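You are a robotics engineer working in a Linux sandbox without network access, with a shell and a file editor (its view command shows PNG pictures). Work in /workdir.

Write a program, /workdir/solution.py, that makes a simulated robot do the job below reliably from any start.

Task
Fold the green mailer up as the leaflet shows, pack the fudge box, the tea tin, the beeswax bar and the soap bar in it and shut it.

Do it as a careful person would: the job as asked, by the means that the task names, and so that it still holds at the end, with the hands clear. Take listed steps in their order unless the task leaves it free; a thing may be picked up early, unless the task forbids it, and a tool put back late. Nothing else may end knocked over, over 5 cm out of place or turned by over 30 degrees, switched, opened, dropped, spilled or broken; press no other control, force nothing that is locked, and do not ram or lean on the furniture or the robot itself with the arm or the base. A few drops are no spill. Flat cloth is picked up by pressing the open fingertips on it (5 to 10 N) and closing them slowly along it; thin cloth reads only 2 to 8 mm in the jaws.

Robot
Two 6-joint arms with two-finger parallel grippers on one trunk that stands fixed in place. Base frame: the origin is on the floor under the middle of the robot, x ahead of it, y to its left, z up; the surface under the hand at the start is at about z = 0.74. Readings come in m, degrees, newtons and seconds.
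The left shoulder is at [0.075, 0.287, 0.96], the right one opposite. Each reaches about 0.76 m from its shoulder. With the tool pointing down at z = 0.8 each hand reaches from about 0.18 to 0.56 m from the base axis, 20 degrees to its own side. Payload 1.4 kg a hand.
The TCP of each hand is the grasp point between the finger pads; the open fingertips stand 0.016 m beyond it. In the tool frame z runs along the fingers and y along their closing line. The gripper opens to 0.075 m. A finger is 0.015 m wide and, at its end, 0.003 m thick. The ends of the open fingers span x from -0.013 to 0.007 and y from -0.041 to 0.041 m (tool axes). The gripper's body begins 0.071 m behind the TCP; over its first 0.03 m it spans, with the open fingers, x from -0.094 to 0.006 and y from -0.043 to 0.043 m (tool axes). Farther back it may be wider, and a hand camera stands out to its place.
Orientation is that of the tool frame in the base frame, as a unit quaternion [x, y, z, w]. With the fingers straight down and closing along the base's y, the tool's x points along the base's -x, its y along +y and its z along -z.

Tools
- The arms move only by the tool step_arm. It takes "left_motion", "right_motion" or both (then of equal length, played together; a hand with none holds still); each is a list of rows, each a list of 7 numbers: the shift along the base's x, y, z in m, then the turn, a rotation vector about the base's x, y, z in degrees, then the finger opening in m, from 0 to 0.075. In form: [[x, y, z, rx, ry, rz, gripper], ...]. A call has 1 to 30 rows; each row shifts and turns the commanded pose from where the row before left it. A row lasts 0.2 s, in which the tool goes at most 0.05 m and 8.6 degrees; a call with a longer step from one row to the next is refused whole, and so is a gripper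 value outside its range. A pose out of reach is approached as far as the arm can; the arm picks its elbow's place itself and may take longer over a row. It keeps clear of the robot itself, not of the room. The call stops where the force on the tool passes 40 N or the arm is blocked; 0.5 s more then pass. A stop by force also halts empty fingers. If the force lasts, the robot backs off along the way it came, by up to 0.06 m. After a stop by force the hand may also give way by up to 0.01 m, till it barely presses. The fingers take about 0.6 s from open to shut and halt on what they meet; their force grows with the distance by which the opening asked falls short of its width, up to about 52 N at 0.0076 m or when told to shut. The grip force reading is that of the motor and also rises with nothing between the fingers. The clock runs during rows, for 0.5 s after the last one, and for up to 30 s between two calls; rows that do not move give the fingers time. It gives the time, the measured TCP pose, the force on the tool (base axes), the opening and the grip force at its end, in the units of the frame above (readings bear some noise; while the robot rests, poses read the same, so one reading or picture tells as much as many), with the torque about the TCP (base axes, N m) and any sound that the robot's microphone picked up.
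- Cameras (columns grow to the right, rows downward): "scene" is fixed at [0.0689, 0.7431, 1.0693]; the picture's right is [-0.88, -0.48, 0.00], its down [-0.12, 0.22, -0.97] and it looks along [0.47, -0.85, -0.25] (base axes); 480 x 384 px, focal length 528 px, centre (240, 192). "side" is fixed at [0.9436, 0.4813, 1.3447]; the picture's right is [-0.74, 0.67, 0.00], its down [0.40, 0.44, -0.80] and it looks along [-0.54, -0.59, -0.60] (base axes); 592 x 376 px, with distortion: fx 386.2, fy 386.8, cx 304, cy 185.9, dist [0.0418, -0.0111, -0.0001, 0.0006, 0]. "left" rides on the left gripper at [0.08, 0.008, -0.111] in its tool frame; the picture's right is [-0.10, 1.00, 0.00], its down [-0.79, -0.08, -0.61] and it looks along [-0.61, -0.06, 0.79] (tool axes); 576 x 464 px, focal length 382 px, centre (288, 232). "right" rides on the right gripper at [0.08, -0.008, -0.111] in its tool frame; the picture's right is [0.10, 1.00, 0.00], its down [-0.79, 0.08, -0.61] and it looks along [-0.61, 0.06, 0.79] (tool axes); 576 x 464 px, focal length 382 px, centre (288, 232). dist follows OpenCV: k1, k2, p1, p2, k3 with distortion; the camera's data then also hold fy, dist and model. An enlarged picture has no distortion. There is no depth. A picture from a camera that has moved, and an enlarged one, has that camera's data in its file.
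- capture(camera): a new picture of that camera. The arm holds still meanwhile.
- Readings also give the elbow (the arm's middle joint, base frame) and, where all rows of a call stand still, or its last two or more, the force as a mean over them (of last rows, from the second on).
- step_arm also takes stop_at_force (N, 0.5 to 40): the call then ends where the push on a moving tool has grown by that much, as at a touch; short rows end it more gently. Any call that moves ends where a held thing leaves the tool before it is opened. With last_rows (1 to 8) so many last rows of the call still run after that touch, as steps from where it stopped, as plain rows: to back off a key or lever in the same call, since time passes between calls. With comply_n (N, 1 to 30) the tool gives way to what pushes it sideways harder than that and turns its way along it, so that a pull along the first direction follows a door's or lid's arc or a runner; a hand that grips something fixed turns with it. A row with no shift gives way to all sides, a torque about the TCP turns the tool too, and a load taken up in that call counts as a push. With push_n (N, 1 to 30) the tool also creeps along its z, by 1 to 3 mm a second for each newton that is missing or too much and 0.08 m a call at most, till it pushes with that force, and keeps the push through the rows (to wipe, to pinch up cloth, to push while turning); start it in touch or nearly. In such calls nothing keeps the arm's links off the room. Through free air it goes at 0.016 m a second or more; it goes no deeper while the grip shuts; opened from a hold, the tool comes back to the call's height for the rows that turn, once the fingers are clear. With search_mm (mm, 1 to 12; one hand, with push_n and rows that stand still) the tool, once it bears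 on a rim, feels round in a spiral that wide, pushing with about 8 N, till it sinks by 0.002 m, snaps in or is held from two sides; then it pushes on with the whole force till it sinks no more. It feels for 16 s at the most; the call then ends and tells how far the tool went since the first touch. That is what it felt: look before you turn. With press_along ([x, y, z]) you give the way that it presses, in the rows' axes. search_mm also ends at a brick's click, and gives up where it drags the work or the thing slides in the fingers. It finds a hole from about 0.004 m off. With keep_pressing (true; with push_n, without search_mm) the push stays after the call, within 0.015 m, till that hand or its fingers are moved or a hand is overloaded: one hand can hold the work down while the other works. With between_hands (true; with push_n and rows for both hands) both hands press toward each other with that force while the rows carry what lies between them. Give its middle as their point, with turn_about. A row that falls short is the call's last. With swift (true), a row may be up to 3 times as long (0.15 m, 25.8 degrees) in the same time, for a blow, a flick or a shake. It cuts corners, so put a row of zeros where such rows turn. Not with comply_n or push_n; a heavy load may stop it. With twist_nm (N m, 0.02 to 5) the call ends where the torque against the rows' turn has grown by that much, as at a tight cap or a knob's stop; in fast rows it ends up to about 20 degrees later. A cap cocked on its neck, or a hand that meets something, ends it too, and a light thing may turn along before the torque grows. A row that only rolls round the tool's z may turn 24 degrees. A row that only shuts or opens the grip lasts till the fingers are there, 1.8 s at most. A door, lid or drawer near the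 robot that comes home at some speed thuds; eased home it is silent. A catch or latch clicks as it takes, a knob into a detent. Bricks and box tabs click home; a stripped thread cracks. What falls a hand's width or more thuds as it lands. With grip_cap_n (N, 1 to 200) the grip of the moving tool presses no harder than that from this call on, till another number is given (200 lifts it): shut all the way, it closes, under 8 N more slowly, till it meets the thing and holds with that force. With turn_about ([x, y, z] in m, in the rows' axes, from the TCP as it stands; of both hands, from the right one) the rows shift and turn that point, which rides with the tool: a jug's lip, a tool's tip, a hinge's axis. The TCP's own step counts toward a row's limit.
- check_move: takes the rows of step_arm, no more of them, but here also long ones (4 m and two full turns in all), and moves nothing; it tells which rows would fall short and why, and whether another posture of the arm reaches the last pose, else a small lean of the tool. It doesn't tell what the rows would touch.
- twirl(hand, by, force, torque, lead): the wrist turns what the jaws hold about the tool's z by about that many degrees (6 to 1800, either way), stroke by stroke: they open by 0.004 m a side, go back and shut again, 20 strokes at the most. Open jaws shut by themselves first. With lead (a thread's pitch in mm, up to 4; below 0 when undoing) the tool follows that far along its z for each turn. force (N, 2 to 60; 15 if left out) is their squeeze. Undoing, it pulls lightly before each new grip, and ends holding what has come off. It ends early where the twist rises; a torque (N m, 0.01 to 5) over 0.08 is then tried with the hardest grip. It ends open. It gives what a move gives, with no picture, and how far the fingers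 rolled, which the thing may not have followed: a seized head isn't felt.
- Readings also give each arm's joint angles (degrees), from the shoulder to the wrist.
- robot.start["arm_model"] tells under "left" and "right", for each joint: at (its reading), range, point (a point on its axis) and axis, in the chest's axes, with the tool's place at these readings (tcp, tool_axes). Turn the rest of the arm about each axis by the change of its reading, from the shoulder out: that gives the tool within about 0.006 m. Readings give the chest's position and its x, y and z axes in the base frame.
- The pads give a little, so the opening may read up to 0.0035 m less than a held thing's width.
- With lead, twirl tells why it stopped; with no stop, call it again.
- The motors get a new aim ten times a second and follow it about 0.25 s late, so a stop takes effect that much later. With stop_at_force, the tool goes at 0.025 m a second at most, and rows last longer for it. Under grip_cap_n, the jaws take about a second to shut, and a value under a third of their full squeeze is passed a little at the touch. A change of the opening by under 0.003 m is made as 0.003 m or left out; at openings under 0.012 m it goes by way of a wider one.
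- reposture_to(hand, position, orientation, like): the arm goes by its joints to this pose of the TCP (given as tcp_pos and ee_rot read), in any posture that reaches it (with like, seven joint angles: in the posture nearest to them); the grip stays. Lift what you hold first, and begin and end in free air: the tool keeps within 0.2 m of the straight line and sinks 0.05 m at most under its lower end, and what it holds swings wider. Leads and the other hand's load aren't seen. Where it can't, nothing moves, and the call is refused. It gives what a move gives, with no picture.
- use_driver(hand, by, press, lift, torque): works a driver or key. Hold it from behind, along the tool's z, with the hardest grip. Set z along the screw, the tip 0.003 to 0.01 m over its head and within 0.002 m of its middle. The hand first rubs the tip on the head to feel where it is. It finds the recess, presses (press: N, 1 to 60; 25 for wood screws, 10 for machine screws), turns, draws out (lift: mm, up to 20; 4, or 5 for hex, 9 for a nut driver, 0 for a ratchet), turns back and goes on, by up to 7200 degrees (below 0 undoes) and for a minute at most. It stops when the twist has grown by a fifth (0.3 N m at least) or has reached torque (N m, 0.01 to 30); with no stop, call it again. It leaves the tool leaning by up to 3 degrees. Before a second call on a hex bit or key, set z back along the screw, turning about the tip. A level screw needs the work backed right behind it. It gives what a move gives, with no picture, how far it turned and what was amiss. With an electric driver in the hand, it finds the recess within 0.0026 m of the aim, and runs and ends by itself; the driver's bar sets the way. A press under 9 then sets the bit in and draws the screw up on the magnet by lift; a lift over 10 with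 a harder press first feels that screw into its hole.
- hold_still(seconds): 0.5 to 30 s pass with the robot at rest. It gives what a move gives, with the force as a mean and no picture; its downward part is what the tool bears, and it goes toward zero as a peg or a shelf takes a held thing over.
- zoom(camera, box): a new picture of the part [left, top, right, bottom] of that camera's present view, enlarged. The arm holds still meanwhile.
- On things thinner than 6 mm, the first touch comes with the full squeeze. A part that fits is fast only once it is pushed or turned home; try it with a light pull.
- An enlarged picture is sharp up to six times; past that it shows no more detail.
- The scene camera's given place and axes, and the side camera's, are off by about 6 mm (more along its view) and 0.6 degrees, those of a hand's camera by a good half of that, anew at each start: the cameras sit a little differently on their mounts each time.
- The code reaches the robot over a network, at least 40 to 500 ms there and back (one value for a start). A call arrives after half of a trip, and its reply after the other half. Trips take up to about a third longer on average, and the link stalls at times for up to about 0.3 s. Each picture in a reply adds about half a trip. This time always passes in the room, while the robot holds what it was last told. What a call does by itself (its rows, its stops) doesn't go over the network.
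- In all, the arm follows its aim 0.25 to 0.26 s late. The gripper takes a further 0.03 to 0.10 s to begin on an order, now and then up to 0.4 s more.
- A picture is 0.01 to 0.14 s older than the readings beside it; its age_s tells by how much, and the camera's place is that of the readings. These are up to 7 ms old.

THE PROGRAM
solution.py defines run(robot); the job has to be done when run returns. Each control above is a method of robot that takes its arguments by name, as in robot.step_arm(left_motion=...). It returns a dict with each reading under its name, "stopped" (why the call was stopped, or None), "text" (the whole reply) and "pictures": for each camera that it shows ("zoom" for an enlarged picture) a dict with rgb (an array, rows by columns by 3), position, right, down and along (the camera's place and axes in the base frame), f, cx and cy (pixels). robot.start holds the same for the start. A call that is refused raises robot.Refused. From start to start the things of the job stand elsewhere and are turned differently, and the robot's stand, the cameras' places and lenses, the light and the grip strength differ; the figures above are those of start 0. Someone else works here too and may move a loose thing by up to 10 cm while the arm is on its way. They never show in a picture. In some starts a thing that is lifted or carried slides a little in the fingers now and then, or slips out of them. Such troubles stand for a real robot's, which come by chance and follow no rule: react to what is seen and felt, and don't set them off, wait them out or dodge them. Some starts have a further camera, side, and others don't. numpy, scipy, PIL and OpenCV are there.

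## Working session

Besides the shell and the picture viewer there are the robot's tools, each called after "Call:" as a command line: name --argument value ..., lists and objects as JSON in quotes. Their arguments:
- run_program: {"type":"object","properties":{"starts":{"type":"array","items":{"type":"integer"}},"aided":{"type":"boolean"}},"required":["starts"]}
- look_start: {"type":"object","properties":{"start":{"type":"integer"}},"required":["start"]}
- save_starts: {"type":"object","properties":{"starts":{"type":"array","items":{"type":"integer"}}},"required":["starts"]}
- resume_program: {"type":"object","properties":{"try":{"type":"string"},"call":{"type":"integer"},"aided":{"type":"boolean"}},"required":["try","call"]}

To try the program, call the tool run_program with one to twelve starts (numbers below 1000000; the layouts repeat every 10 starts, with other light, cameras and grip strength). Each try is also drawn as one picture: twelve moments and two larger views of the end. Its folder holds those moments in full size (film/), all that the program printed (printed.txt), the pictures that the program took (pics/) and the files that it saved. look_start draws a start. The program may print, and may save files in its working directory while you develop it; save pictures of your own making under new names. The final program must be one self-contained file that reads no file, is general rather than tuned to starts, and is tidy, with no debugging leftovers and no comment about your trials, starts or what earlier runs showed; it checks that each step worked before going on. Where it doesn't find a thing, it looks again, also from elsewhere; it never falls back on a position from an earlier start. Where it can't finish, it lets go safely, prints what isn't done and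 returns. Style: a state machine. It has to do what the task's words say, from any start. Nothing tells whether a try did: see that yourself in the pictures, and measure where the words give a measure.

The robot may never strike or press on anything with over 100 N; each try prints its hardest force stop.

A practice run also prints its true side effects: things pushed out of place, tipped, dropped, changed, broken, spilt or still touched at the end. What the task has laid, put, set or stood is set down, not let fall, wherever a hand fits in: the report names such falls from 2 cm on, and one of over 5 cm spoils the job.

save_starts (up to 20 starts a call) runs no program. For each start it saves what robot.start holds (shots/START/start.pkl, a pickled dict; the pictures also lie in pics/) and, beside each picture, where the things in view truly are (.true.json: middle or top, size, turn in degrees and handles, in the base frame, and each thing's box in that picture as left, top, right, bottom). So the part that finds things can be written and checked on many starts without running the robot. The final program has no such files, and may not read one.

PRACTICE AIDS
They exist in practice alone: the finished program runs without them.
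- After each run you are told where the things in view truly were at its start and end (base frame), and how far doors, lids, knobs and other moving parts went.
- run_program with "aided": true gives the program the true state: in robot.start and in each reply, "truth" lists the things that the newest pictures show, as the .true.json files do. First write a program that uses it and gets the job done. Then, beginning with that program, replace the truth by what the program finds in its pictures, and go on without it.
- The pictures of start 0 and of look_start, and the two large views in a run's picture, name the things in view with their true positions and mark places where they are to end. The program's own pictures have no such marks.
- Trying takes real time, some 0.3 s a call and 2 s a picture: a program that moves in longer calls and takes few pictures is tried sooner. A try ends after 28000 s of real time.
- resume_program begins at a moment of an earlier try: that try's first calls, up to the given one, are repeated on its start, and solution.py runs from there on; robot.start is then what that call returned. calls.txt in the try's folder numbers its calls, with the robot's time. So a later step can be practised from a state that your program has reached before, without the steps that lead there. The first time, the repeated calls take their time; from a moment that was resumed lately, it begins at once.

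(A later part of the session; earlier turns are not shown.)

```bash
cd /workdir/dev; cat d_vision.py e_rig.py
```

```text
# ---------------------------------------------------------------- seeing

def camera_frame(picture):
    return Frame(picture["position"], orthonormal(np.c_[picture["right"], picture["down"], picture["along"]]))


class View:
    """A picture, the camera's place, and how well that place is known (m, radians)."""

    def __init__(self, picture, frame, spread):
        self.rgb, self.f, self.centre = picture["rgb"], picture["f"], vec(picture["cx"], picture["cy"])
        self.frame, self.spread = frame, np.repeat(spread, 3)
        self.hidden = np.zeros(self.rgb.shape[:2], np.uint8)
        colours = self.rgb.astype(np.float32)
        self.green = cv2.GaussianBlur(colours[..., 1] - np.maximum(colours[..., 0], colours[..., 2]), (0, 0), 0.7)

    def project(self, points):
        local = self.frame.inverse() @ points
        return local[..., :2] / np.maximum(local[..., 2:], 0.005) * self.f + self.centre

    def on_plane(self, pixels, height):
        rays = np.c_[(np.atleast_2d(pixels) - self.centre) / self.f, np.ones(len(np.atleast_2d(pixels)))] @ self.frame.axes.T
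        return self.frame.origin + rays * (height - self.frame.origin[2]) / np.minimum(rays[:, 2:], -1e-3)

    def sample(self, image, points):
        """The image's values at a grid of points in the room, and where they are in sight."""
        x, y = np.float32(np.moveaxis(self.project(points) - 0.5, -1, 0))
        seen = cv2.remap(1 - self.hidden, x, y, cv2.INTER_NEAREST) > 0
        return cv2.remap(image, x, y, cv2.INTER_LINEAR), seen

    def hide(self, hulls, margin):
        mask = np.zeros_like(self.hidden)
        for hull in hulls:
            if ((self.frame.inverse() @ hull)[:, 2] > 0.005).any():
                cv2.fillConvexPoly(mask, cv2.convexHull(np.int32(np.clip(self.project(hull), -9999, 9999))), 1)
        self.hidden |= cv2.dilate(mask, cv2.getStructuringElement(cv2.MORPH_ELLIPSE, (2 * margin + 1,) * 2))

    @cached_property
    def wood(self):
        red, _, blue = self.rgb.transpose(2, 0, 1).astype(np.float32)
        return (red - blue > 0.15 * red + 8) & (self.hidden == 0)

    def lightest_wood(self):
        colours = self.rgb[self.wood | ~self.wood.any()]
        return np.median(colours[colours[:, 1] >= np.percentile(colours[:, 1], 30)], 0).astype(np.float32)

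    @cached_property
    def tones(self):
        """The logarithms of the colours, less those of the table."""
        return np.log((self.rgb + np.float32(12)) / (self.table_colour + 12))

    @cached_property
    def green_edges(self):
        """Points where green ends, with the directions that lead out of it."""
        box = np.ones((7, 7), np.uint8)
        high, low = cv2.dilate(self.green, box), cv2.erode(self.green, box)
        excess = self.green - (high + np.minimum(low, 0)) / 2
        inside = np.uint8((excess > 0) & (high > 12) & (self.green > 3))
        rim = inside > cv2.erode(inside, cv2.getStructuringElement(cv2.MORPH_CROSS, (3, 3)))
        rim &= (low < 0.3 * high) & (self.hidden == 0)
        y, x = np.nonzero(rim[3:-3, 3:-3])
        y, x = y + 3, x + 3
        slope = np.c_[cv2.Sobel(self.green, cv2.CV_32F, 1, 0)[y, x], cv2.Sobel(self.green, cv2.CV_32F, 0, 1)[y, x]] / 8
        steep = np.linalg.norm(slope, axis=1) + 1e-6
        out = -slope / steep[:, None]
        return np.c_[x, y] + 0.5 + out * np.clip(excess[y, x] / steep, -1, 1.2)[:, None], out


COARSE = (30, 20, 12, 8, 5, 3, 2, 1.5, 1, 1, 1)
FINE = COARSE[3:]


def edge_terms(view, mailer, scale):
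    """Match a view's green edges with the mailer's: weights, misses and their slopes by each unknown."""
    pixels, normals = view.green_edges
    points, outward, tangent, owner = mailer.visible_edges(view.frame.origin)
    spots = view.project(points)
    along = view.project(points + 1e-4 * tangent) - spots
    length = np.linalg.norm(along, axis=1, keepdims=True) + 1e-12
    across = along[:, ::-1] * [-1, 1] / length
    across *= np.sign(((view.project(points + 1e-4 * outward) - spots) * across).sum(1))[:, None]
    stress = 2 * max(scale, 5)
    k = cKDTree(np.c_[spots, across * stress]).query(np.c_[pixels, normals * stress])[1]
    points, across, offset = points[k], across[k], pixels - spots[k]
    miss = (offset * across).sum(1)
    aside = np.maximum(np.abs((offset * along[k] / length[k]).sum(1)) - length[k, 0] * PATTERN.SPACING / 2e-4, 0)
    weight = ((normals * across).sum(1) > 0.7) / (1 + (miss ** 2 + aside ** 2) / (1.5 * scale) ** 2) ** 2
    local = view.frame.inverse() @ points
    depth = np.maximum(local[:, 2:], 0.005)
    slope = np.c_[across / depth, -(across * local[:, :2]).sum(1, keepdims=True) / depth ** 2] @ view.frame.axes.T * view.f
    creases = [np.cross(f.axes @ axis, points - f @ crease)
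               for f, axis, crease in zip(mailer.panels(), PATTERN.axis, PATTERN.crease)]
    by_angles = np.einsum("kni,ni->nk", np.array(creases), slope) * PATTERN.moves_with[owner[k]]
    by_mailer = np.c_[slope, np.cross(points - mailer.frame.origin, slope), by_angles]
    return weight, miss, by_mailer, -np.c_[slope, np.cross(points - view.frame.origin, slope)]


def fit(views, mailer, place=(1e-6,) * 6, creases=None, scales=FINE):
    """Adjust the mailer and the views' cameras, each within its spread, till the edges agree.

    Returns the mailer, the share of edges explained in each view, and the information matrix.
    """
    first, frames, names = mailer, [v.frame for v in views], PATTERN.names
    own = 6 + len(names)
    spread = np.r_[place, np.radians([(creases or {}).get(n, 1e-4) for n in names]), *[v.spread for v in views]]
    for scale in scales:
        information, shares = np.zeros((len(spread),) * 2), []
        pull = -np.r_[mailer.frame.minus(first.frame), np.radians([mailer.angles[n] - first.angles[n] for n in names]),
                      *[v.frame.minus(f) for v, f in zip(views, frames)]] / spread ** 2
        for i, view in enumerate(views):
            weight, miss, by_mailer, by_camera = edge_terms(view, mailer, scale)
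            shares.append(weight.sum() / max(len(weight), 100))
            columns = np.r_[:own, own + 6 * i:own + 6 * i + 6]
            slopes = np.c_[by_mailer, by_camera]
            weighted = slopes.T * weight / (8 * scale ** 2)
            information[np.ix_(columns, columns)] += weighted @ slopes
            pull[columns] += weighted @ miss
        step = spread * np.linalg.solve(information * spread * spread[:, None] + np.eye(len(spread)), pull * spread)
        mailer = Mailer(mailer.frame.nudged(step[:6]),
                        {n: mailer.angles[n] + d for n, d in zip(names, np.degrees(step[6:own]))})
        for view, nudge in zip(views, step[own:].reshape(-1, 6)):
            view.frame = view.frame.nudged(nudge)
    return mailer, shares, information


def refit(views, mailer, doubts=(), rocking=False):
    """Fit the mailer anew, trying several angles for the creases in doubt; also the share of edges explained."""
    frames = [view.frame for view in views]
    place = (0.015, 0.015, 0.01, 0.1, 0.02, 0.1) if rocking else (0.015, 0.015, 0.0005, 0.003, 0.003, 0.1)
    creases = {name: 15 if name in doubts else 4 for name in PATTERN.names[1:]}

    def attempt(guess):
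        for view, frame in zip(views, frames):
            view.frame = frame
        found, shares, _ = fit(views, guess, place, creases, COARSE)
        return found, np.mean(shares)

    guesses = [mailer.rocked(0), mailer.rocked(mailer.angles["back"])] if rocking else [mailer]
    best = max(map(attempt, guesses), key=lambda result: result[1])
    for name in doubts:
        others = [attempt(best[0].bent({name: mailer.angles[name] + step})) for step in (-50, -25, 25)]
        best = max(best, *others, key=lambda result: result[1])
    return attempt(best[0])


CELL = 0.005


def table_grid(cell):
    """Points of the table's plane in front of the robot; rows run along y."""
    x, y = np.meshgrid(np.arange(-0.1, 1.0, cell), np.arange(-0.75, 0.75, cell))
    return np.stack([x, y, np.full_like(x, TABLE + CARD)], -1)


def search_blank(views):
    """The flat blank's rough place, and the share of it that the views bear out."""
    cell = 0.005
    grid = table_grid(cell)
    votes, counts = np.zeros(grid.shape[:2], np.float32), 1e-6
    for view in views:
        vote, seen = view.sample(np.float32(np.where(view.green > 10, 1, -1 * view.wood)), grid)
        votes, counts = votes + vote * seen, counts + np.abs(vote) * seen
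    votes = np.float32(votes / np.maximum(counts, 1))
    offsets = np.stack(np.meshgrid(*[np.arange(-70, 71) * cell] * 2), -1)
    best = (-np.inf, None)
    for yaw in range(-180, 180, 3):
        shape = np.float32(PATTERN.panel_at(offsets @ turn(Z, yaw)[:2, :2]) >= 0)
        _, score, _, (column, row) = cv2.minMaxLoc(cv2.filter2D(votes, -1, shape / shape.sum(), borderType=cv2.BORDER_CONSTANT))
        if score > best[0]:
            best = (score, Frame((*grid[row, column, :2], TABLE), turn(Z, yaw)))
    return Mailer(best[1]), best[0]


def search_mailer(views, mailer):
    """The mailer, folded as it is, at the nearby place where the views show green rather than wood within its outline."""
    inner = np.c_[PATTERN.edge - 0.004 * PATTERN.outward, np.zeros(len(PATTERN.edge))]
    points = np.concatenate([frame @ inner[PATTERN.owner == k][::8] for k, frame in enumerate(mailer.panels())]) - mailer.frame.origin
    shifts = np.stack(np.meshgrid(*[np.linspace(-0.13, 0.13, 27)] * 2, 0), -1).reshape(-1, 3)
    votes = [np.float32(np.where(view.green > 8, 0.3, -1.0 * view.wood)) for view in views]
    best = (-np.inf, None)
    for yaw in range(-48, 49, 6):
        places = (mailer.frame.origin + shifts)[:, None] + points @ turn(Z, yaw).T
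        scores = sum(np.prod(view.sample(vote, places), axis=0).sum(1) for view, vote in zip(views, votes))
        if scores.max() > best[0]:
            best = (scores.max(), mailer.frame.nudged(np.r_[shifts[scores.argmax()], 0, 0, np.radians(yaw)]))
    return Mailer(best[1], mailer.angles)


def bare_table(views):
    """Which cells of the table's grid show nothing but the table."""
    grid, votes = table_grid(CELL), 0
    for view in views:
        tones, seen = view.sample(cv2.GaussianBlur(view.tones, (0, 0), 2), grid)
        plain = (np.abs(tones[..., 1] + 0.05) < 0.3) & (np.ptp(tones, axis=-1) < 0.22)
        votes = votes + np.where(plain, 1, -1) * seen / np.linalg.norm(grid - view.frame.origin, axis=-1) ** 4
    return cv2.medianBlur(np.uint8(votes > 0), 3) > 0


def fingertip_marks(gap):
    return np.array([(0.0055, side * (gap / 2 + 0.0012), 0) for side in (1, -1)])


def find_fingertips(view, expected):
    """The pixels of the two fingertips' ends, or None where they do not stand out."""
    light, found = view.rgb.max(2).astype(np.float32), []
    for x, y in np.int32(expected):
        patch = cv2.resize(light[y - 32:y + 40, x - 32:x + 32], None, fx=4, fy=4, interpolation=cv2.INTER_LINEAR)
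        dark, bright = np.percentile(patch, 4), np.percentile(patch, 55)
        solid = cv2.morphologyEx(np.uint8(patch < (dark + bright) / 2), cv2.MORPH_OPEN, np.ones((9, 9), np.uint8))
        _, labels, stats, _ = cv2.connectedComponentsWithStats(solid)
        if bright < dark + 50 or len(stats) < 2:
            return None
        rows, columns = np.nonzero(labels == 1 + np.argmax(stats[1:, cv2.CC_STAT_AREA]))
        end = columns[rows < rows.min() + 12]
        if rows.min() < 4 or np.ptp(end) > 56:
            return None
        found.append((x - 32 + (end.mean() + 0.5) / 4, y - 32 + rows.min() / 4))
    return np.array(found)


# ---------------------------------------------------------------- the robot

HIGH = 0.975
JOINT_STEP = np.radians([5, 5, 6, 8, 8, 8])


class Trouble(Exception):
    """A step did not work."""


class Stop:
    """A point on a hand's way: the fingertips' frame, their opening, and the force they should exert."""

    def __init__(self, frame, grip=None, force=(0, 0, 0), torque=(0, 0, 0)):
        self.frame = Frame(frame.origin, frame.axes * [1, np.sign(np.linalg.det(frame.axes)), 1])
        self.grip, self.load = grip, np.r_[force, torque].astype(float)


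def raised(stop, height):
    return Stop(stop.frame.shifted(height * Z), stop.grip)


def withdrawn(stop, length):
    return Stop(stop.frame @ Frame((0, 0, -length)), stop.grip)


class Rig:
    """Moves the arms by their true fingertip frames, and takes pictures with corrected cameras."""

    def __init__(self, robot):
        self.robot = robot
        self.arms = {name: Arm(name, robot.start) for name in SIDE}
        self.left, self.right = self.arms.values()
        self.fixed = {name: {k: v for k, v in picture.items() if k != "rgb"} | {"size": picture["rgb"].shape[1::-1]}
                      for name, picture in robot.start["pictures"].items() if name not in SIDE}
        self.corrections = {name: np.zeros(6) for name in self.fixed}
        self.clicks, self.table_colours = 0, {}

    def other(self, arm):
        return self.right if arm is self.left else self.left

    def absorb(self, reply):
        self.clicks += sum(line.count("click") for line in reply["text"].splitlines() if line.startswith("heard"))
        for arm in self.arms.values():
            arm.read(reply)

    def row(self, arm, angles, grip, load):
        """The row that takes the arm's command on to a new aim."""
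        arm.sense = np.clip(arm.sense + (angles - arm.wanted) / 0.004, -1, 1)
        arm.wanted, arm.grip, arm.load = angles, grip, load
        jacobian = arm.jacobian(arm.wanted)[1]
        command = arm.wanted + arm.trim + arm.drag * arm.sense + jacobian.T @ arm.load / STIFFNESS
        arm.command = np.clip(command, arm.range[:, 0] + 0.005, arm.range[:, 1] - 0.005)
        frame = arm.chain(arm.command)[0]
        step = (frame @ TIP.inverse()).minus(arm.sent @ TIP.inverse())
        arm.sent = frame
        return np.r_[step[:3], np.degrees(step[3:]), arm.grip]

    def send(self, aims, **options):
        """Take the arms through their aims (joint angles, opening, load), a row each; tells how many were passed."""
        rows, origin = {arm.name + "_motion": [] for arm in aims}, []
        for count, together in enumerate(zip(*aims.values())):
            steps = [self.row(arm, *aim) for arm, aim in zip(aims, together)]
            parts = int(max(max(np.linalg.norm(s[:3]) / 0.048, np.linalg.norm(s[3:6]) / 8.4) for s in steps)) + 1
            origin += [count] * parts
            for motion, step in zip(rows.values(), steps):
                motion += [[*map(float, step[:6] / parts), float(step[6])]] * parts
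        for i in range(0, len(origin), 30):
            reply = self.robot.step_arm(**{name: motion[i:i + 30] for name, motion in rows.items()}, **options)
            self.absorb(reply)
            lost = re.search(r"row (\d+) \((\w+) hand\).*left the tool", reply["stopped"] or "")
            if lost and (self.arms[lost[2]].grip > 0 or self.arms[lost[2]].gap > 0.0008):
                for arm in self.arms.values():
                    arm.sent = arm.reading
                return origin[min(i + int(lost[1]), len(origin)) - 1]
            if reply["stopped"] or "out of reach" in reply["text"]:
                for arm in self.arms.values() if reply["stopped"] else aims:
                    arm.lose_track()
                raise Trouble(f"the arm stopped short: {reply['stopped'] or 'out of reach'}")
        return origin[-1] + 1

    def move(self, ways, speed=0.15, rest=1, **options):
        """Take each arm through its stops; the arms pass their stops together. `speed` is in m/s."""
        ways = {arm: way if isinstance(way, list) else [way] for arm, way in ways.items()}
        plans = {arm: [] for arm in ways}
        lasts = {arm: Stop(arm.goal, arm.grip, *arm.load.reshape(2, 3)) for arm in ways}
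        for stops in zip(*ways.values()):
            count = 1
            for last, stop in zip(lasts.values(), stops):
                step = stop.frame.minus(last.frame)
                length = max(np.linalg.norm(step[:3]), 0.2 * np.linalg.norm(step[3:]), 0.003 * np.linalg.norm(stop.load - last.load))
                length = max(length, abs(stop.grip - last.grip) / 2 if stop.grip and last.grip else 0)
                count = max(count, int(np.ceil(length / (0.2 * speed) - 0.05)))
            for arm, stop in zip(ways, stops):
                last, plan = lasts[arm], plans[arm]
                grip = last.grip if stop.grip is None else stop.grip
                for share in np.arange(1, count + 1) / count:
                    load = last.load + share * (stop.load - last.load)
                    q, miss = arm.angles_for(last.frame.blend(stop.frame, share), plan[-1][0] if plan else None, load)
                    if miss > 0.012 and share == 1:
                        raise Trouble(f"the {arm.name} hand cannot reach {stop.frame.origin.round(3)}")
                    plan.append((q, last.grip + share * (grip - last.grip) if grip and last.grip else grip, load))
                lasts[arm] = Stop(stop.frame, grip, *stop.load.reshape(2, 3))
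        self.play(plans, rest, **options)

    def travel(self, stops, rest=0):
        """Swing each arm to a stop through free air, joint by joint."""
        for arm in stops:
            self.resume(arm)
        ends = {arm: arm.posture(stop.frame) for arm, stop in stops.items()}
        if any(miss > 0.008 for _, miss in ends.values()):
            raise Trouble("a hand cannot reach its place")
        count = 1 + int(max(np.abs((q - arm.wanted) / JOINT_STEP).max() for arm, (q, _) in ends.items()))
        self.play({arm: [(q, arm.grip if stops[arm].grip is None else stops[arm].grip, np.zeros(6))
                         for q in arm.sweep(end, count)] for arm, (end, _) in ends.items()}, rest)

    def play(self, plans, rest, **options):
        """Run through each arm's aims and stay for `rest` rows; go on where open fingers have merely lost touch."""
        plans = {arm: plan + plan[-1:] * rest for arm, plan in plans.items()}
        for _ in range(4):
            total, passed = len(next(iter(plans.values()))), self.send(plans, **options)
            if passed == total:
                return
            plans = {arm: plans.get(arm, [(arm.wanted, arm.grip, arm.load)] * total)[passed:] for arm in self.arms.values()}
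        raise Trouble("the fingers keep losing touch")

    def resume(self, arm, beyond=0.004):
        """In free air: give an arm that is astray its command outright, since rows that fall short leave that unknown."""
        if arm.miss >= beyond:
            arm.sent = arm.chain(arm.command)[0]
            tcp = arm.sent @ TIP.inverse()
            self.absorb(self.robot.reposture_to(
                hand=arm.name, position=tcp.origin.tolist(), orientation=Rotation.from_matrix(tcp.axes).as_quat().tolist(),
                like=np.degrees(np.insert(arm.command, 2, 0)).tolist()))

    def settle(self, *arms, within=0.001):
        """In free air: correct the commands till the fingertips are where they are wanted."""
        before = {arm: (arm.trim.copy(), arm.drag.copy()) for arm in arms}
        for arm in arms:
            self.resume(arm)
        for _ in range(4):
            astray = [arm for arm in arms if arm.miss > within]
            if not astray:
                return
            for arm in astray:
                arm.learn()
            self.play({arm: [(arm.wanted, arm.grip, arm.load)] for arm in astray}, 1)
        if max(arm.miss for arm in arms) > 0.006:
            for arm in arms:
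                arm.trim, arm.drag = before[arm]
            raise Trouble("something is in the way of a hand")

    def pinch(self, spots, back=0.045, aside=0.0, rise=0.03):
        """Bring each hand's open fingers from `back` and `aside` round the card at its spot, and shut them on it."""
        ready = {arm: Stop(withdrawn(spot, back).frame.shifted(aside * arm.side * Y), spot.grip) for arm, spot in spots.items()}
        self.travel({arm: raised(withdrawn(spot, 0.005), rise) for arm, spot in ready.items()})
        self.move(ready, 0.15, rest=2)
        self.settle(*spots, within=0.003)
        self.move(spots, 0.08)
        self.move({arm: Stop(spot.frame, SHUT) for arm, spot in spots.items()}, rest=4)
        self.check_pinch(*spots)

    def check_pinch(self, *arms):
        for arm in arms:
            if not 0.0009 < arm.gap < 0.007:
                raise Trouble(f"the {arm.name} hand has not got the card")

    def back_off(self):
        """Unload and open the low hands, and draw them out and up."""
        spots = {arm: Stop(arm.tip if arm.load.any() else arm.goal, np.clip(arm.gap + 0.008, 0.03, OPEN))
                 for arm in self.arms.values() if arm.goal.origin[2] < HIGH - 0.005 or arm.gap < 0.02}
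        if spots:
            self.move(spots, 0.1, rest=3, grip_cap_n=200)
        for arm, spot in spots.items():
            out = withdrawn(spot, 0.05)
            for stop in (out, raised(out, np.clip(HIGH - out.frame.origin[2], 0, 0.08))):
                with suppress(Trouble):
                    self.move({arm: stop}, 0.1, rest=0)

    def look(self, arm):
        """A view from the arm's own camera; it notes the joints, for learning the arm's errors."""
        picture = self.robot.capture(camera=arm.name)["pictures"][arm.name]
        arm.q = arm.solve(camera_frame(picture) @ arm.mount.inverse(), arm.q)[0]
        view = View(picture, arm.tip @ arm.true_mount(arm.error), (0.0015, np.radians(0.3)))
        view.q, view.lag, view.gap = arm.q.copy(), arm.command - arm.q, arm.gap
        view.hide(arm.tip @ finger_hulls(arm.gap), 16)
        view.hide(self.other(arm).hulls(), 6)
        if arm.name not in self.table_colours:
            self.table_colours[arm.name] = view.lightest_wood()
        view.table_colour = self.table_colours[arm.name]
        return view

    def watch(self, name, points=None):
        """A view from a fixed camera, enlarged to hold `points`."""
        camera = self.fixed[name]
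        frame = camera_frame(camera).nudged(self.corrections[name])
        box = np.r_[0, 0, camera["size"]]
        if points is not None:
            local = frame.inverse() @ points
            pixels = local[:, :2] / np.maximum(local[:, 2:], 0.05) * camera["f"] + [camera["cx"], camera["cy"]]
            low, high = np.maximum(pixels.min(0) - 8, 0), np.minimum(pixels.max(0) + 8, camera["size"])
            if (high - low > 20).all():
                box = np.r_[low, high]
        picture = self.robot.zoom(camera=name, box=[int(b) for b in box])["pictures"]["zoom"]
        view = View(picture, frame, (0.001, np.radians(0.1)))
        view.hide(self.left.hulls() + self.right.hulls(), 6)
        return view
```

```bash
cd /workdir/dev; cat f_calib.py g_place.py i_goods.py
```

```text
# ---------------------------------------------------------------- learning the arms' errors

# How the left hand looks at the blank: heading, lean, bank, height, and the x and y of the aim from the blank's middle.
SURVEY_POSES = [(-45, -10, 0, 0.18, 0, 0), (-90, 0, 15, 0.12, -0.04, 0.08), (-125, 10, -15, 0.08, 0, -0.04),
                (-70, 25, -10, 0.1, 0.05, 0), (-10, 15, 20, 0.08, -0.04, -0.06), (30, 0, -15, 0.1, 0.02, 0.08),
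                (0, -15, 0, 0.07, -0.05, 0.1), (-60, 0, -25, 0.07, 0.06, 0.1)]


class Survey:
    """Views of the flat blank, from which the errors of the arms and the fixed cameras are found."""
    SCATTER = np.r_[[0.0004] * 3, [0.0015] * 3]
    FIXED_SPREAD = np.r_[[0.007] * 3, np.radians([0.6] * 3)]

    def __init__(self, rig):
        self.rig, self.places, self.sights = rig, [], []
        self.tips = {name: [] for name in SIDE}

    def begin(self, mailer):
        """The blank lies in a new place from here on."""
        self.places.append(mailer.frame)

    def add(self, name, view, scales=COARSE):
        """Find a view's camera from the blank in it; tells whether that worked."""
        if name in SIDE:
            arm = self.rig.arms[name]
            tips = find_fingertips(view, view.project(arm.tip @ fingertip_marks(view.gap)))
            if tips is not None:
                self.tips[name].append((view.gap, (tips - view.centre) / view.f))
        view.spread = np.repeat([0.02, 0.06], 3)
        _, (share,), information = fit([view], Mailer(self.places[-1]), scales=scales)
        if share < (0.5 if name in SIDE else 0.25):
            return False
        covariance = np.linalg.inv(information[-6:, -6:] + np.eye(6)) + np.diag(self.SCATTER ** 2)
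        root = np.linalg.cholesky(np.linalg.inv(covariance)).T
        posture = (view.q, view.lag, self.rig.arms[name].gravity(view.q)) if name in SIDE else None
        self.sights.append((name, len(self.places) - 1, self.places[-1].inverse() @ view.frame, root, posture))
        return True

    def stand(self, arm, heading, lean, bank, height, x, y):
        """A pose from which the hand's camera sees the blank; None if the arm cannot get there."""
        axes = aim(arm.side * heading, lean, arm.side * bank)
        sight, eye = axes @ vec(-0.36, 0, 0.93), axes @ arm.mount.origin
        frame = Frame(self.places[-1].origin + vec(x, arm.side * y, 0) + sight * (height + eye[2]) / sight[2] - eye, axes)
        for _ in range(12):
            if arm.comfort(frame) > 3 and frame.origin[0] < 0.56:
                return Stop(frame, OPEN)
            frame = frame.shifted(0.015 * unit((vec(0.3, arm.side * 0.15, 0) - frame.origin) * (X + Y)))
        return None

    def tour(self, poses):
        """Look at the blank from several poses with each hand, learning after each look."""
        rig = self.rig
        aside = {arm: Stop(Frame((0.3, arm.side * 0.36, HIGH), aim(0, 5)), OPEN) for arm in rig.arms.values()}
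        rig.travel(aside)
        for arm in rig.arms.values():
            for pose in poses:
                stop = self.stand(arm, *pose)
                if stop:
                    rig.move({arm: stop}, 0.2, rest=2)
                    rig.settle(arm, within=0.002)
                    self.add(arm.name, rig.look(arm))
                    self.solve()
            rig.move({arm: aside[arm]}, 0.2, rest=0)

    def count(self, name):
        return sum(sight[0] == name for sight in self.sights)

    def misses(self, name, error, places):
        """How far one camera's sights are from what the error terms predict, in spreads."""
        arm, rows = self.rig.arms.get(name), []
        if arm:
            mount = arm.true_mount(error)
            rows.append(error / ERROR_SPREAD)
            if self.tips[name]:
                gap, seen = (np.median(values, 0) for values in zip(*self.tips[name]))
                local = mount.inverse() @ fingertip_marks(gap)
                rows.append((local[:, :2] / local[:, 2:] - seen).ravel() / 0.0015)
        else:
            frame = camera_frame(self.rig.fixed[name]).nudged(error)
            rows.append(error / self.FIXED_SPREAD)
        for camera, place, relative, root, posture in self.sights:
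            if camera == name:
                if arm:
                    frame = arm.true_tip(posture[0], posture[1], error, posture[2]) @ mount
                miss = root @ frame.minus(places[place] @ relative)
                rows.append(miss / (1 + miss @ miss / 40) ** 0.25)
        return np.concatenate(rows)

    def solve(self):
        """Find all errors and the blank's places together; returns the blank's last place."""
        rig = self.rig
        for _ in range(4):
            errors = {name: arm.error for name, arm in rig.arms.items()} | rig.corrections
            shared = 3 * len(self.places)
            size = shared + sum(map(len, errors.values()))
            normal, pull, at = np.diag([1 / 0.1 ** 2] * shared + [0.0] * (size - shared)), np.zeros(size), shared
            spans = {}
            for name, error in errors.items():
                def misses(step, name=name, error=error):
                    return self.misses(name, error + step[shared:], self.moved(step[:shared]))
                now = misses(np.zeros(shared + len(error)))
                slopes = np.array([misses(step) - now for step in np.eye(shared + len(error)) * 1e-6]) / 1e-6
                spans[name] = np.r_[at:at + len(error)]
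                columns, at = np.r_[:shared, spans[name]], at + len(error)
                normal[np.ix_(columns, columns)] += slopes @ slopes.T
                pull[columns] -= slopes @ now
            step = np.linalg.solve(normal, pull)
            self.places = self.moved(step[:shared])
            for name, error in errors.items():
                error += step[spans[name]]
            if np.abs(step).max() < 3e-4:
                break
        return Mailer(self.places[-1])

    def moved(self, steps):
        return [place.nudged(vec(x, y, 0, 0, 0, a)) for place, (x, y, a) in zip(self.places, steps.reshape(-1, 3))]


# ---------------------------------------------------------------- shoving the blank into place
# Points of the table's plane are complex numbers here, and so are turns.

CENTROID, GYRATION = 0.0666j, 0.18
# Places on the blank's right half where a finger can push (mm), and the way each edge faces (degrees).
PUSH_SPOTS = [(35, -129.5, -90), (85, -129.5, -90), (135, -125, -87), (166.5, -98, 0), (210, -62.5, -87), (238.5, 0, 0),
              (210, 62.5, 87), (166.5, 98, 0), (143, 174, -29), (150.3, 210, 0), (130, 241.2, 70.5), (92, 283, 0),
              (15, 315.8, 90), (55, 315.8, 90)]


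def flat(point):
    return point[..., 0] + 1j * point[..., 1]


def upright(point, height):
    return vec(point.real, point.imag, height)


class Shover:
    """Plans pushes on the flat blank's edges. Each push turns the blank about a fixed centre."""

    def __init__(self, rig):
        self.rig = rig
        rows = []
        for x, y, facing in PUSH_SPOTS + [(-x, y, 180 - facing) for x, y, facing in PUSH_SPOTS]:
            spot, inward = (x + 1j * y) * MM, -np.exp(1j * np.radians(facing))
            for slant in (-12, 0, 12):
                force = inward * np.exp(1j * np.radians(slant))
                rate = ((spot - CENTROID).conjugate() * force).imag / GYRATION ** 2 + 1e-6
                pivot = CENTROID + 1j * force / rate
                for length in (0.014, 0.02, 0.03, 0.045, 0.07, 0.1, 0.14):
                    rows.append((spot, inward, pivot, np.sign(rate) * length / abs(spot - pivot)))
        self.spot, self.inward, self.pivot, angle = np.array(rows).T
        self.angle = angle.real
        self.hull = flat(cv2.convexHull(np.float32(PATTERN.edge))[:, 0])

    def after(self, place, facing, share, pushes=slice(None)):
        """Where the blank lies, and how it is turned, after a share of the pushes."""
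        spin = np.exp(1j * self.angle[pushes] * share)
        return place + facing * self.pivot[pushes] * (1 - spin), facing * spin

    def plan(self, frame, target, obstacles):
        """The first of the few pushes that bring the blank nearest to the target."""
        place, facing = np.array([flat(frame.origin)]), np.array([flat(frame.axes[:, 0])])
        extent = (place + facing * self.hull).real
        near, far = min(extent.min() - 0.003, 0.16), max(extent.max() + 0.003, target.origin[0] + 0.335)
        shoulders = np.array([flat(arm.points[0]) for arm in self.rig.arms.values()])
        first, best = None, (np.inf, None)
        for depth in range(5):
            allowed = np.abs(self.angle) < 0.7
            for share in (0, 0.5, 1):
                places, facings = self.after(place[:, None], facing[:, None], share)
                finger = places + facings * self.spot
                reach = np.abs(finger[..., None] - shoulders).min(-1)
                extent = (places[..., None] + facings[..., None] * self.hull).real
                allowed = allowed & (finger.real > target.origin[0] - 0.04) & (reach < 0.53) & (extent.min(-1) > near)
                allowed &= (extent.max(-1) < far) & (places.real > min(target.origin[0] - 0.02, frame.origin[0] - 0.003))
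            cost = (np.abs(places - flat(target.origin)) + 0.25 * np.abs(np.angle(facings / flat(target.axes[:, 0]))))
            for obstacle in obstacles:
                local = (obstacle - places) / facings
                cost += 0.1 * np.clip(1 - PATTERN.distance(np.stack([local.real, local.imag], -1)) / 0.06, 0, 1)
            cost = np.where(allowed, cost, np.inf).ravel()
            order = np.argsort(cost)[:min(3000, allowed.sum())]
            cells = np.c_[places.real.ravel()[order] / 0.012, places.imag.ravel()[order] / 0.012, np.angle(facings.ravel()[order]) / 0.08]
            order = order[np.sort(np.unique(cells.round(), axis=0, return_index=True)[1])[:60]]
            if not len(order):
                break
            first = order if first is None else first[order // len(self.angle)]
            place, facing = places.ravel()[order], facings.ravel()[order]
            best = min(best, (cost[order[0]] + 0.008 * depth, first[0]))
        if best[1] is None:
            raise Trouble("no edge of the blank can be reached")
        return best[1]

    def shove(self, frame, push):
        """Carry out a push; returns the arm and where the blank should now lie."""
        rig, poses = self.rig, [self.after(flat(frame.origin), flat(frame.axes[:, 0]), share, push) for share in np.linspace(0, 1, 5)]
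        place, facing = poses[2]
        middle = upright(place + facing * self.spot[push], TABLE)
        arm = min(rig.arms.values(), key=lambda arm: np.linalg.norm(arm.points[0] - middle))
        along = 1j * self.inward[push]
        along *= np.sign((facing * along / flat(middle - arm.points[0])).real)

        def finger(pose, back, height):
            point = upright(pose[0] + pose[1] * (self.spot[push] - back * self.inward[push]), TABLE + height)
            return arm.outreach(Frame(point, aim(np.angle(pose[1] * along, deg=True))))

        rig.move({arm: [Stop(finger(poses[0], 0.014, 0.08), SHUT), Stop(finger(poses[0], 0.014, 0.012))]}, 0.2)
        rig.settle(arm, within=0.002)
        rig.move({arm: [Stop(finger(poses[0], 0.014, 0), force=-2 * Z)]
                  + [Stop(finger(pose, -0.001, 0), force=-2 * Z) for pose in poses]
                  + [Stop(finger(poses[-1], -0.001, 0), force=-2 * Z), Stop(finger(poses[-1], 0.012, 0.01))]}, 0.06, rest=0)
        rig.move({arm: Stop(finger(poses[-1], 0.012, 0.08))}, 0.2, rest=0)
        return arm, Frame(upright(poses[-1][0], TABLE), turn(Z, np.angle(poses[-1][1], deg=True)))


# ---------------------------------------------------------------- the goods

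SIDES = np.array([X, Y, -X, -Y])


class Good:
    """A flat thing to be packed. Its frame lies under its middle, with x along its length.

    `tint` picks out its colour from the logarithms of red, green and blue; `solid` tells that its sides share it.
    `slot` is its x, y, heading and bank in the mailer's frame, and `lean` the slant of the grip that gets it there.
    From there it is slid toward the lid by `slide`, which leaves the tuck flap room.
    """

    def __init__(self, name, size, tint, solid, slot, lean, slide=0):
        self.name, self.size, self.tint, self.solid = name, vec(*size) * MM, tint, solid
        self.slot, self.lean, self.slide, self.frame, self.packed = slot, lean, slide * MM, None, False

    def hold(self, lean, bank=0):
        """Where the fingertips are when they hold it, in its own frame."""
        return Frame((0, 0, self.size[2] - GRIP_DEPTH), aim(0, lean, bank))

    def corners(self, frame):
        return frame @ ((CUBE + Z) * self.size / 2)

    def shade(self, view, lenient=False):
        """Where a view shows its colour; `lenient` adds whatever is bluer or pinker than wood, as glare leaves it."""
        red, green, blue = view.tones.transpose(2, 0, 1)
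        shade = np.clip(self.tint(red, green, blue), 0, 1)
        if lenient:
            shade = np.maximum(shade, np.minimum(3 * np.maximum(blue - red - 0.17, red + blue - 2 * green - 0.12), 0.7))
        return cv2.morphologyEx(cv2.GaussianBlur(shade, (0, 0), 0.7), cv2.MORPH_CLOSE, np.ones((5, 5)))

    def contrasts(self, view, shade, origins, axes, width):
        """For each placement, how well points along the four edges stand out, and which of them are in sight."""
        half, count = self.size / 2, len(origins)
        rim = (SIDES[:, None] + np.linspace(-0.85, 0.85, 10)[:, None] * np.roll(SIDES, 1, 0)[:, None]) * half
        probes = rim[:, :, None] + SIDES[:, None, None] * vec(-1, -0.4, 0.4, 1)[:, None] * width
        facing = np.einsum("nji,nj->ni", axes, view.frame.origin - origins) @ SIDES.T > np.abs(SIDES) @ half
        local = probes + np.where(facing & self.solid, 0, self.size[2])[..., None, None, None] * Z
        values, seen = view.sample(shade, local.reshape(count, -1, 3) @ axes.transpose(0, 2, 1) + origins[:, None])
        seen = seen.reshape(count, 4, -1, 4).all(-1)
        return values.reshape(count, 4, -1, 4) @ vec(0.5, 0.5, -0.5, -0.5) * seen, seen

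    def locate(self, view, frame, reach, spin):
        """The best place on the table within `reach` (m) and `spin` (degrees) of a guess, and how clearly it shows."""
        shade, steps = self.shade(view, self.solid), vec(5 * MM, 5 * MM, np.radians(10))
        counts = np.ceil(vec(reach, reach, np.radians(spin)) / steps)
        for width in (12 * MM, 4 * MM, 2 * MM, 2 * MM):
            nudges = np.stack(np.meshgrid(*[np.arange(-n, n + 1) for n in counts]), -1).reshape(-1, 3) * steps
            origins, axes = frame @ (nudges * (X + Y)), frame.axes @ Rotation.from_rotvec(nudges * Z).as_matrix()
            best = np.argmax(self.contrasts(view, shade, origins, axes, width)[0].sum((1, 2)))
            frame, steps, counts = Frame(origins[best], axes[best]), steps / 2.5, (3, 3, 3)
        (contrast,), (seen,) = self.contrasts(view, shade, frame.origin[None], frame.axes[None], 6 * MM)
        edges = [np.median(c[s]) for c, s in zip(contrast, seen) if s.sum() > 2]
        return frame, min(*edges, 1.5 * self.presence(view, frame)) if len(edges) > 2 else 0

    def presence(self, view, frame):
        """How much of its colour a view shows at a place."""
        spread = np.linspace(-0.45, 0.45, 9)
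        points = np.stack(np.meshgrid(spread, spread, (0.3 if self.solid else 1, 1)), -1).reshape(18, 9, 3) * self.size
        values, seen = view.sample(self.shade(view), frame @ points)
        return values[seen].mean() if seen.mean() > 0.5 else 0

    def spots(self, view):
        """The few places on the table where a view shows most of this good's colour."""
        grid = table_grid(0.005) + (self.size[2] - CARD) * Z
        shade, seen = view.sample(self.shade(view), grid)
        seen = np.float32(seen & (np.linalg.norm(grid - view.frame.origin, axis=-1) < 0.7))
        inner, outer = (cv2.GaussianBlur(shade * seen, (0, 0), size) / (cv2.GaussianBlur(seen, (0, 0), size) + 0.05) for size in (3, 9))
        blobs = (inner - outer) * seen
        peaks = (blobs == cv2.dilate(blobs, np.ones((9, 9)))) & (blobs > 0.1)
        return [vec(*point[:2], TABLE) for point in grid[peaks][np.argsort(-blobs[peaks])[:4]]]

    def sight(self, views, goods):
        """Where it lies on the table, apart from the other goods, by the view that shows it best; None if none does."""
        best, taken = (0, None), [good.frame.origin for good in goods if good is not self and good.frame]
        for view in views:
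            for spot in self.spots(view):
                frame, clarity = self.locate(view, Frame(spot), 0.015, 90)
                if clarity > CLEARLY and all(np.linalg.norm(frame.origin - place) > 0.03 for place in taken):
                    best = max(best, (clarity / np.linalg.norm(spot - view.frame.origin) ** 2, frame), key=lambda pair: pair[0])
        return best[1]


CLEARLY = 0.2


def list_goods():
    """In the order of packing."""
    return [Good("beeswax bar", (70, 36, 17), lambda r, g, b: 2.2 * (np.minimum(r, g) - b - 0.08), True, (58, 37, 90, -22), 20),
            Good("tea tin", (74, 50, 18), lambda r, g, b: 2.2 * (np.minimum(b - r, 3 * (b - g)) - 0.5), True, (-3, -2, 0, 0), 27),
            Good("soap bar", (72, 46, 18), lambda r, g, b: 2.2 * (b + np.minimum(r + 0.1, 0) - 0.06), False, (58, -22, 0, -8), 23, 11),
            Good("fudge box", (78, 52, 18), lambda r, g, b: 2.5 * (np.minimum(r - g, 0.35 + 2 * (b - g)) - 0.15), True, (-61, -1, 0, 10), 27)]
```

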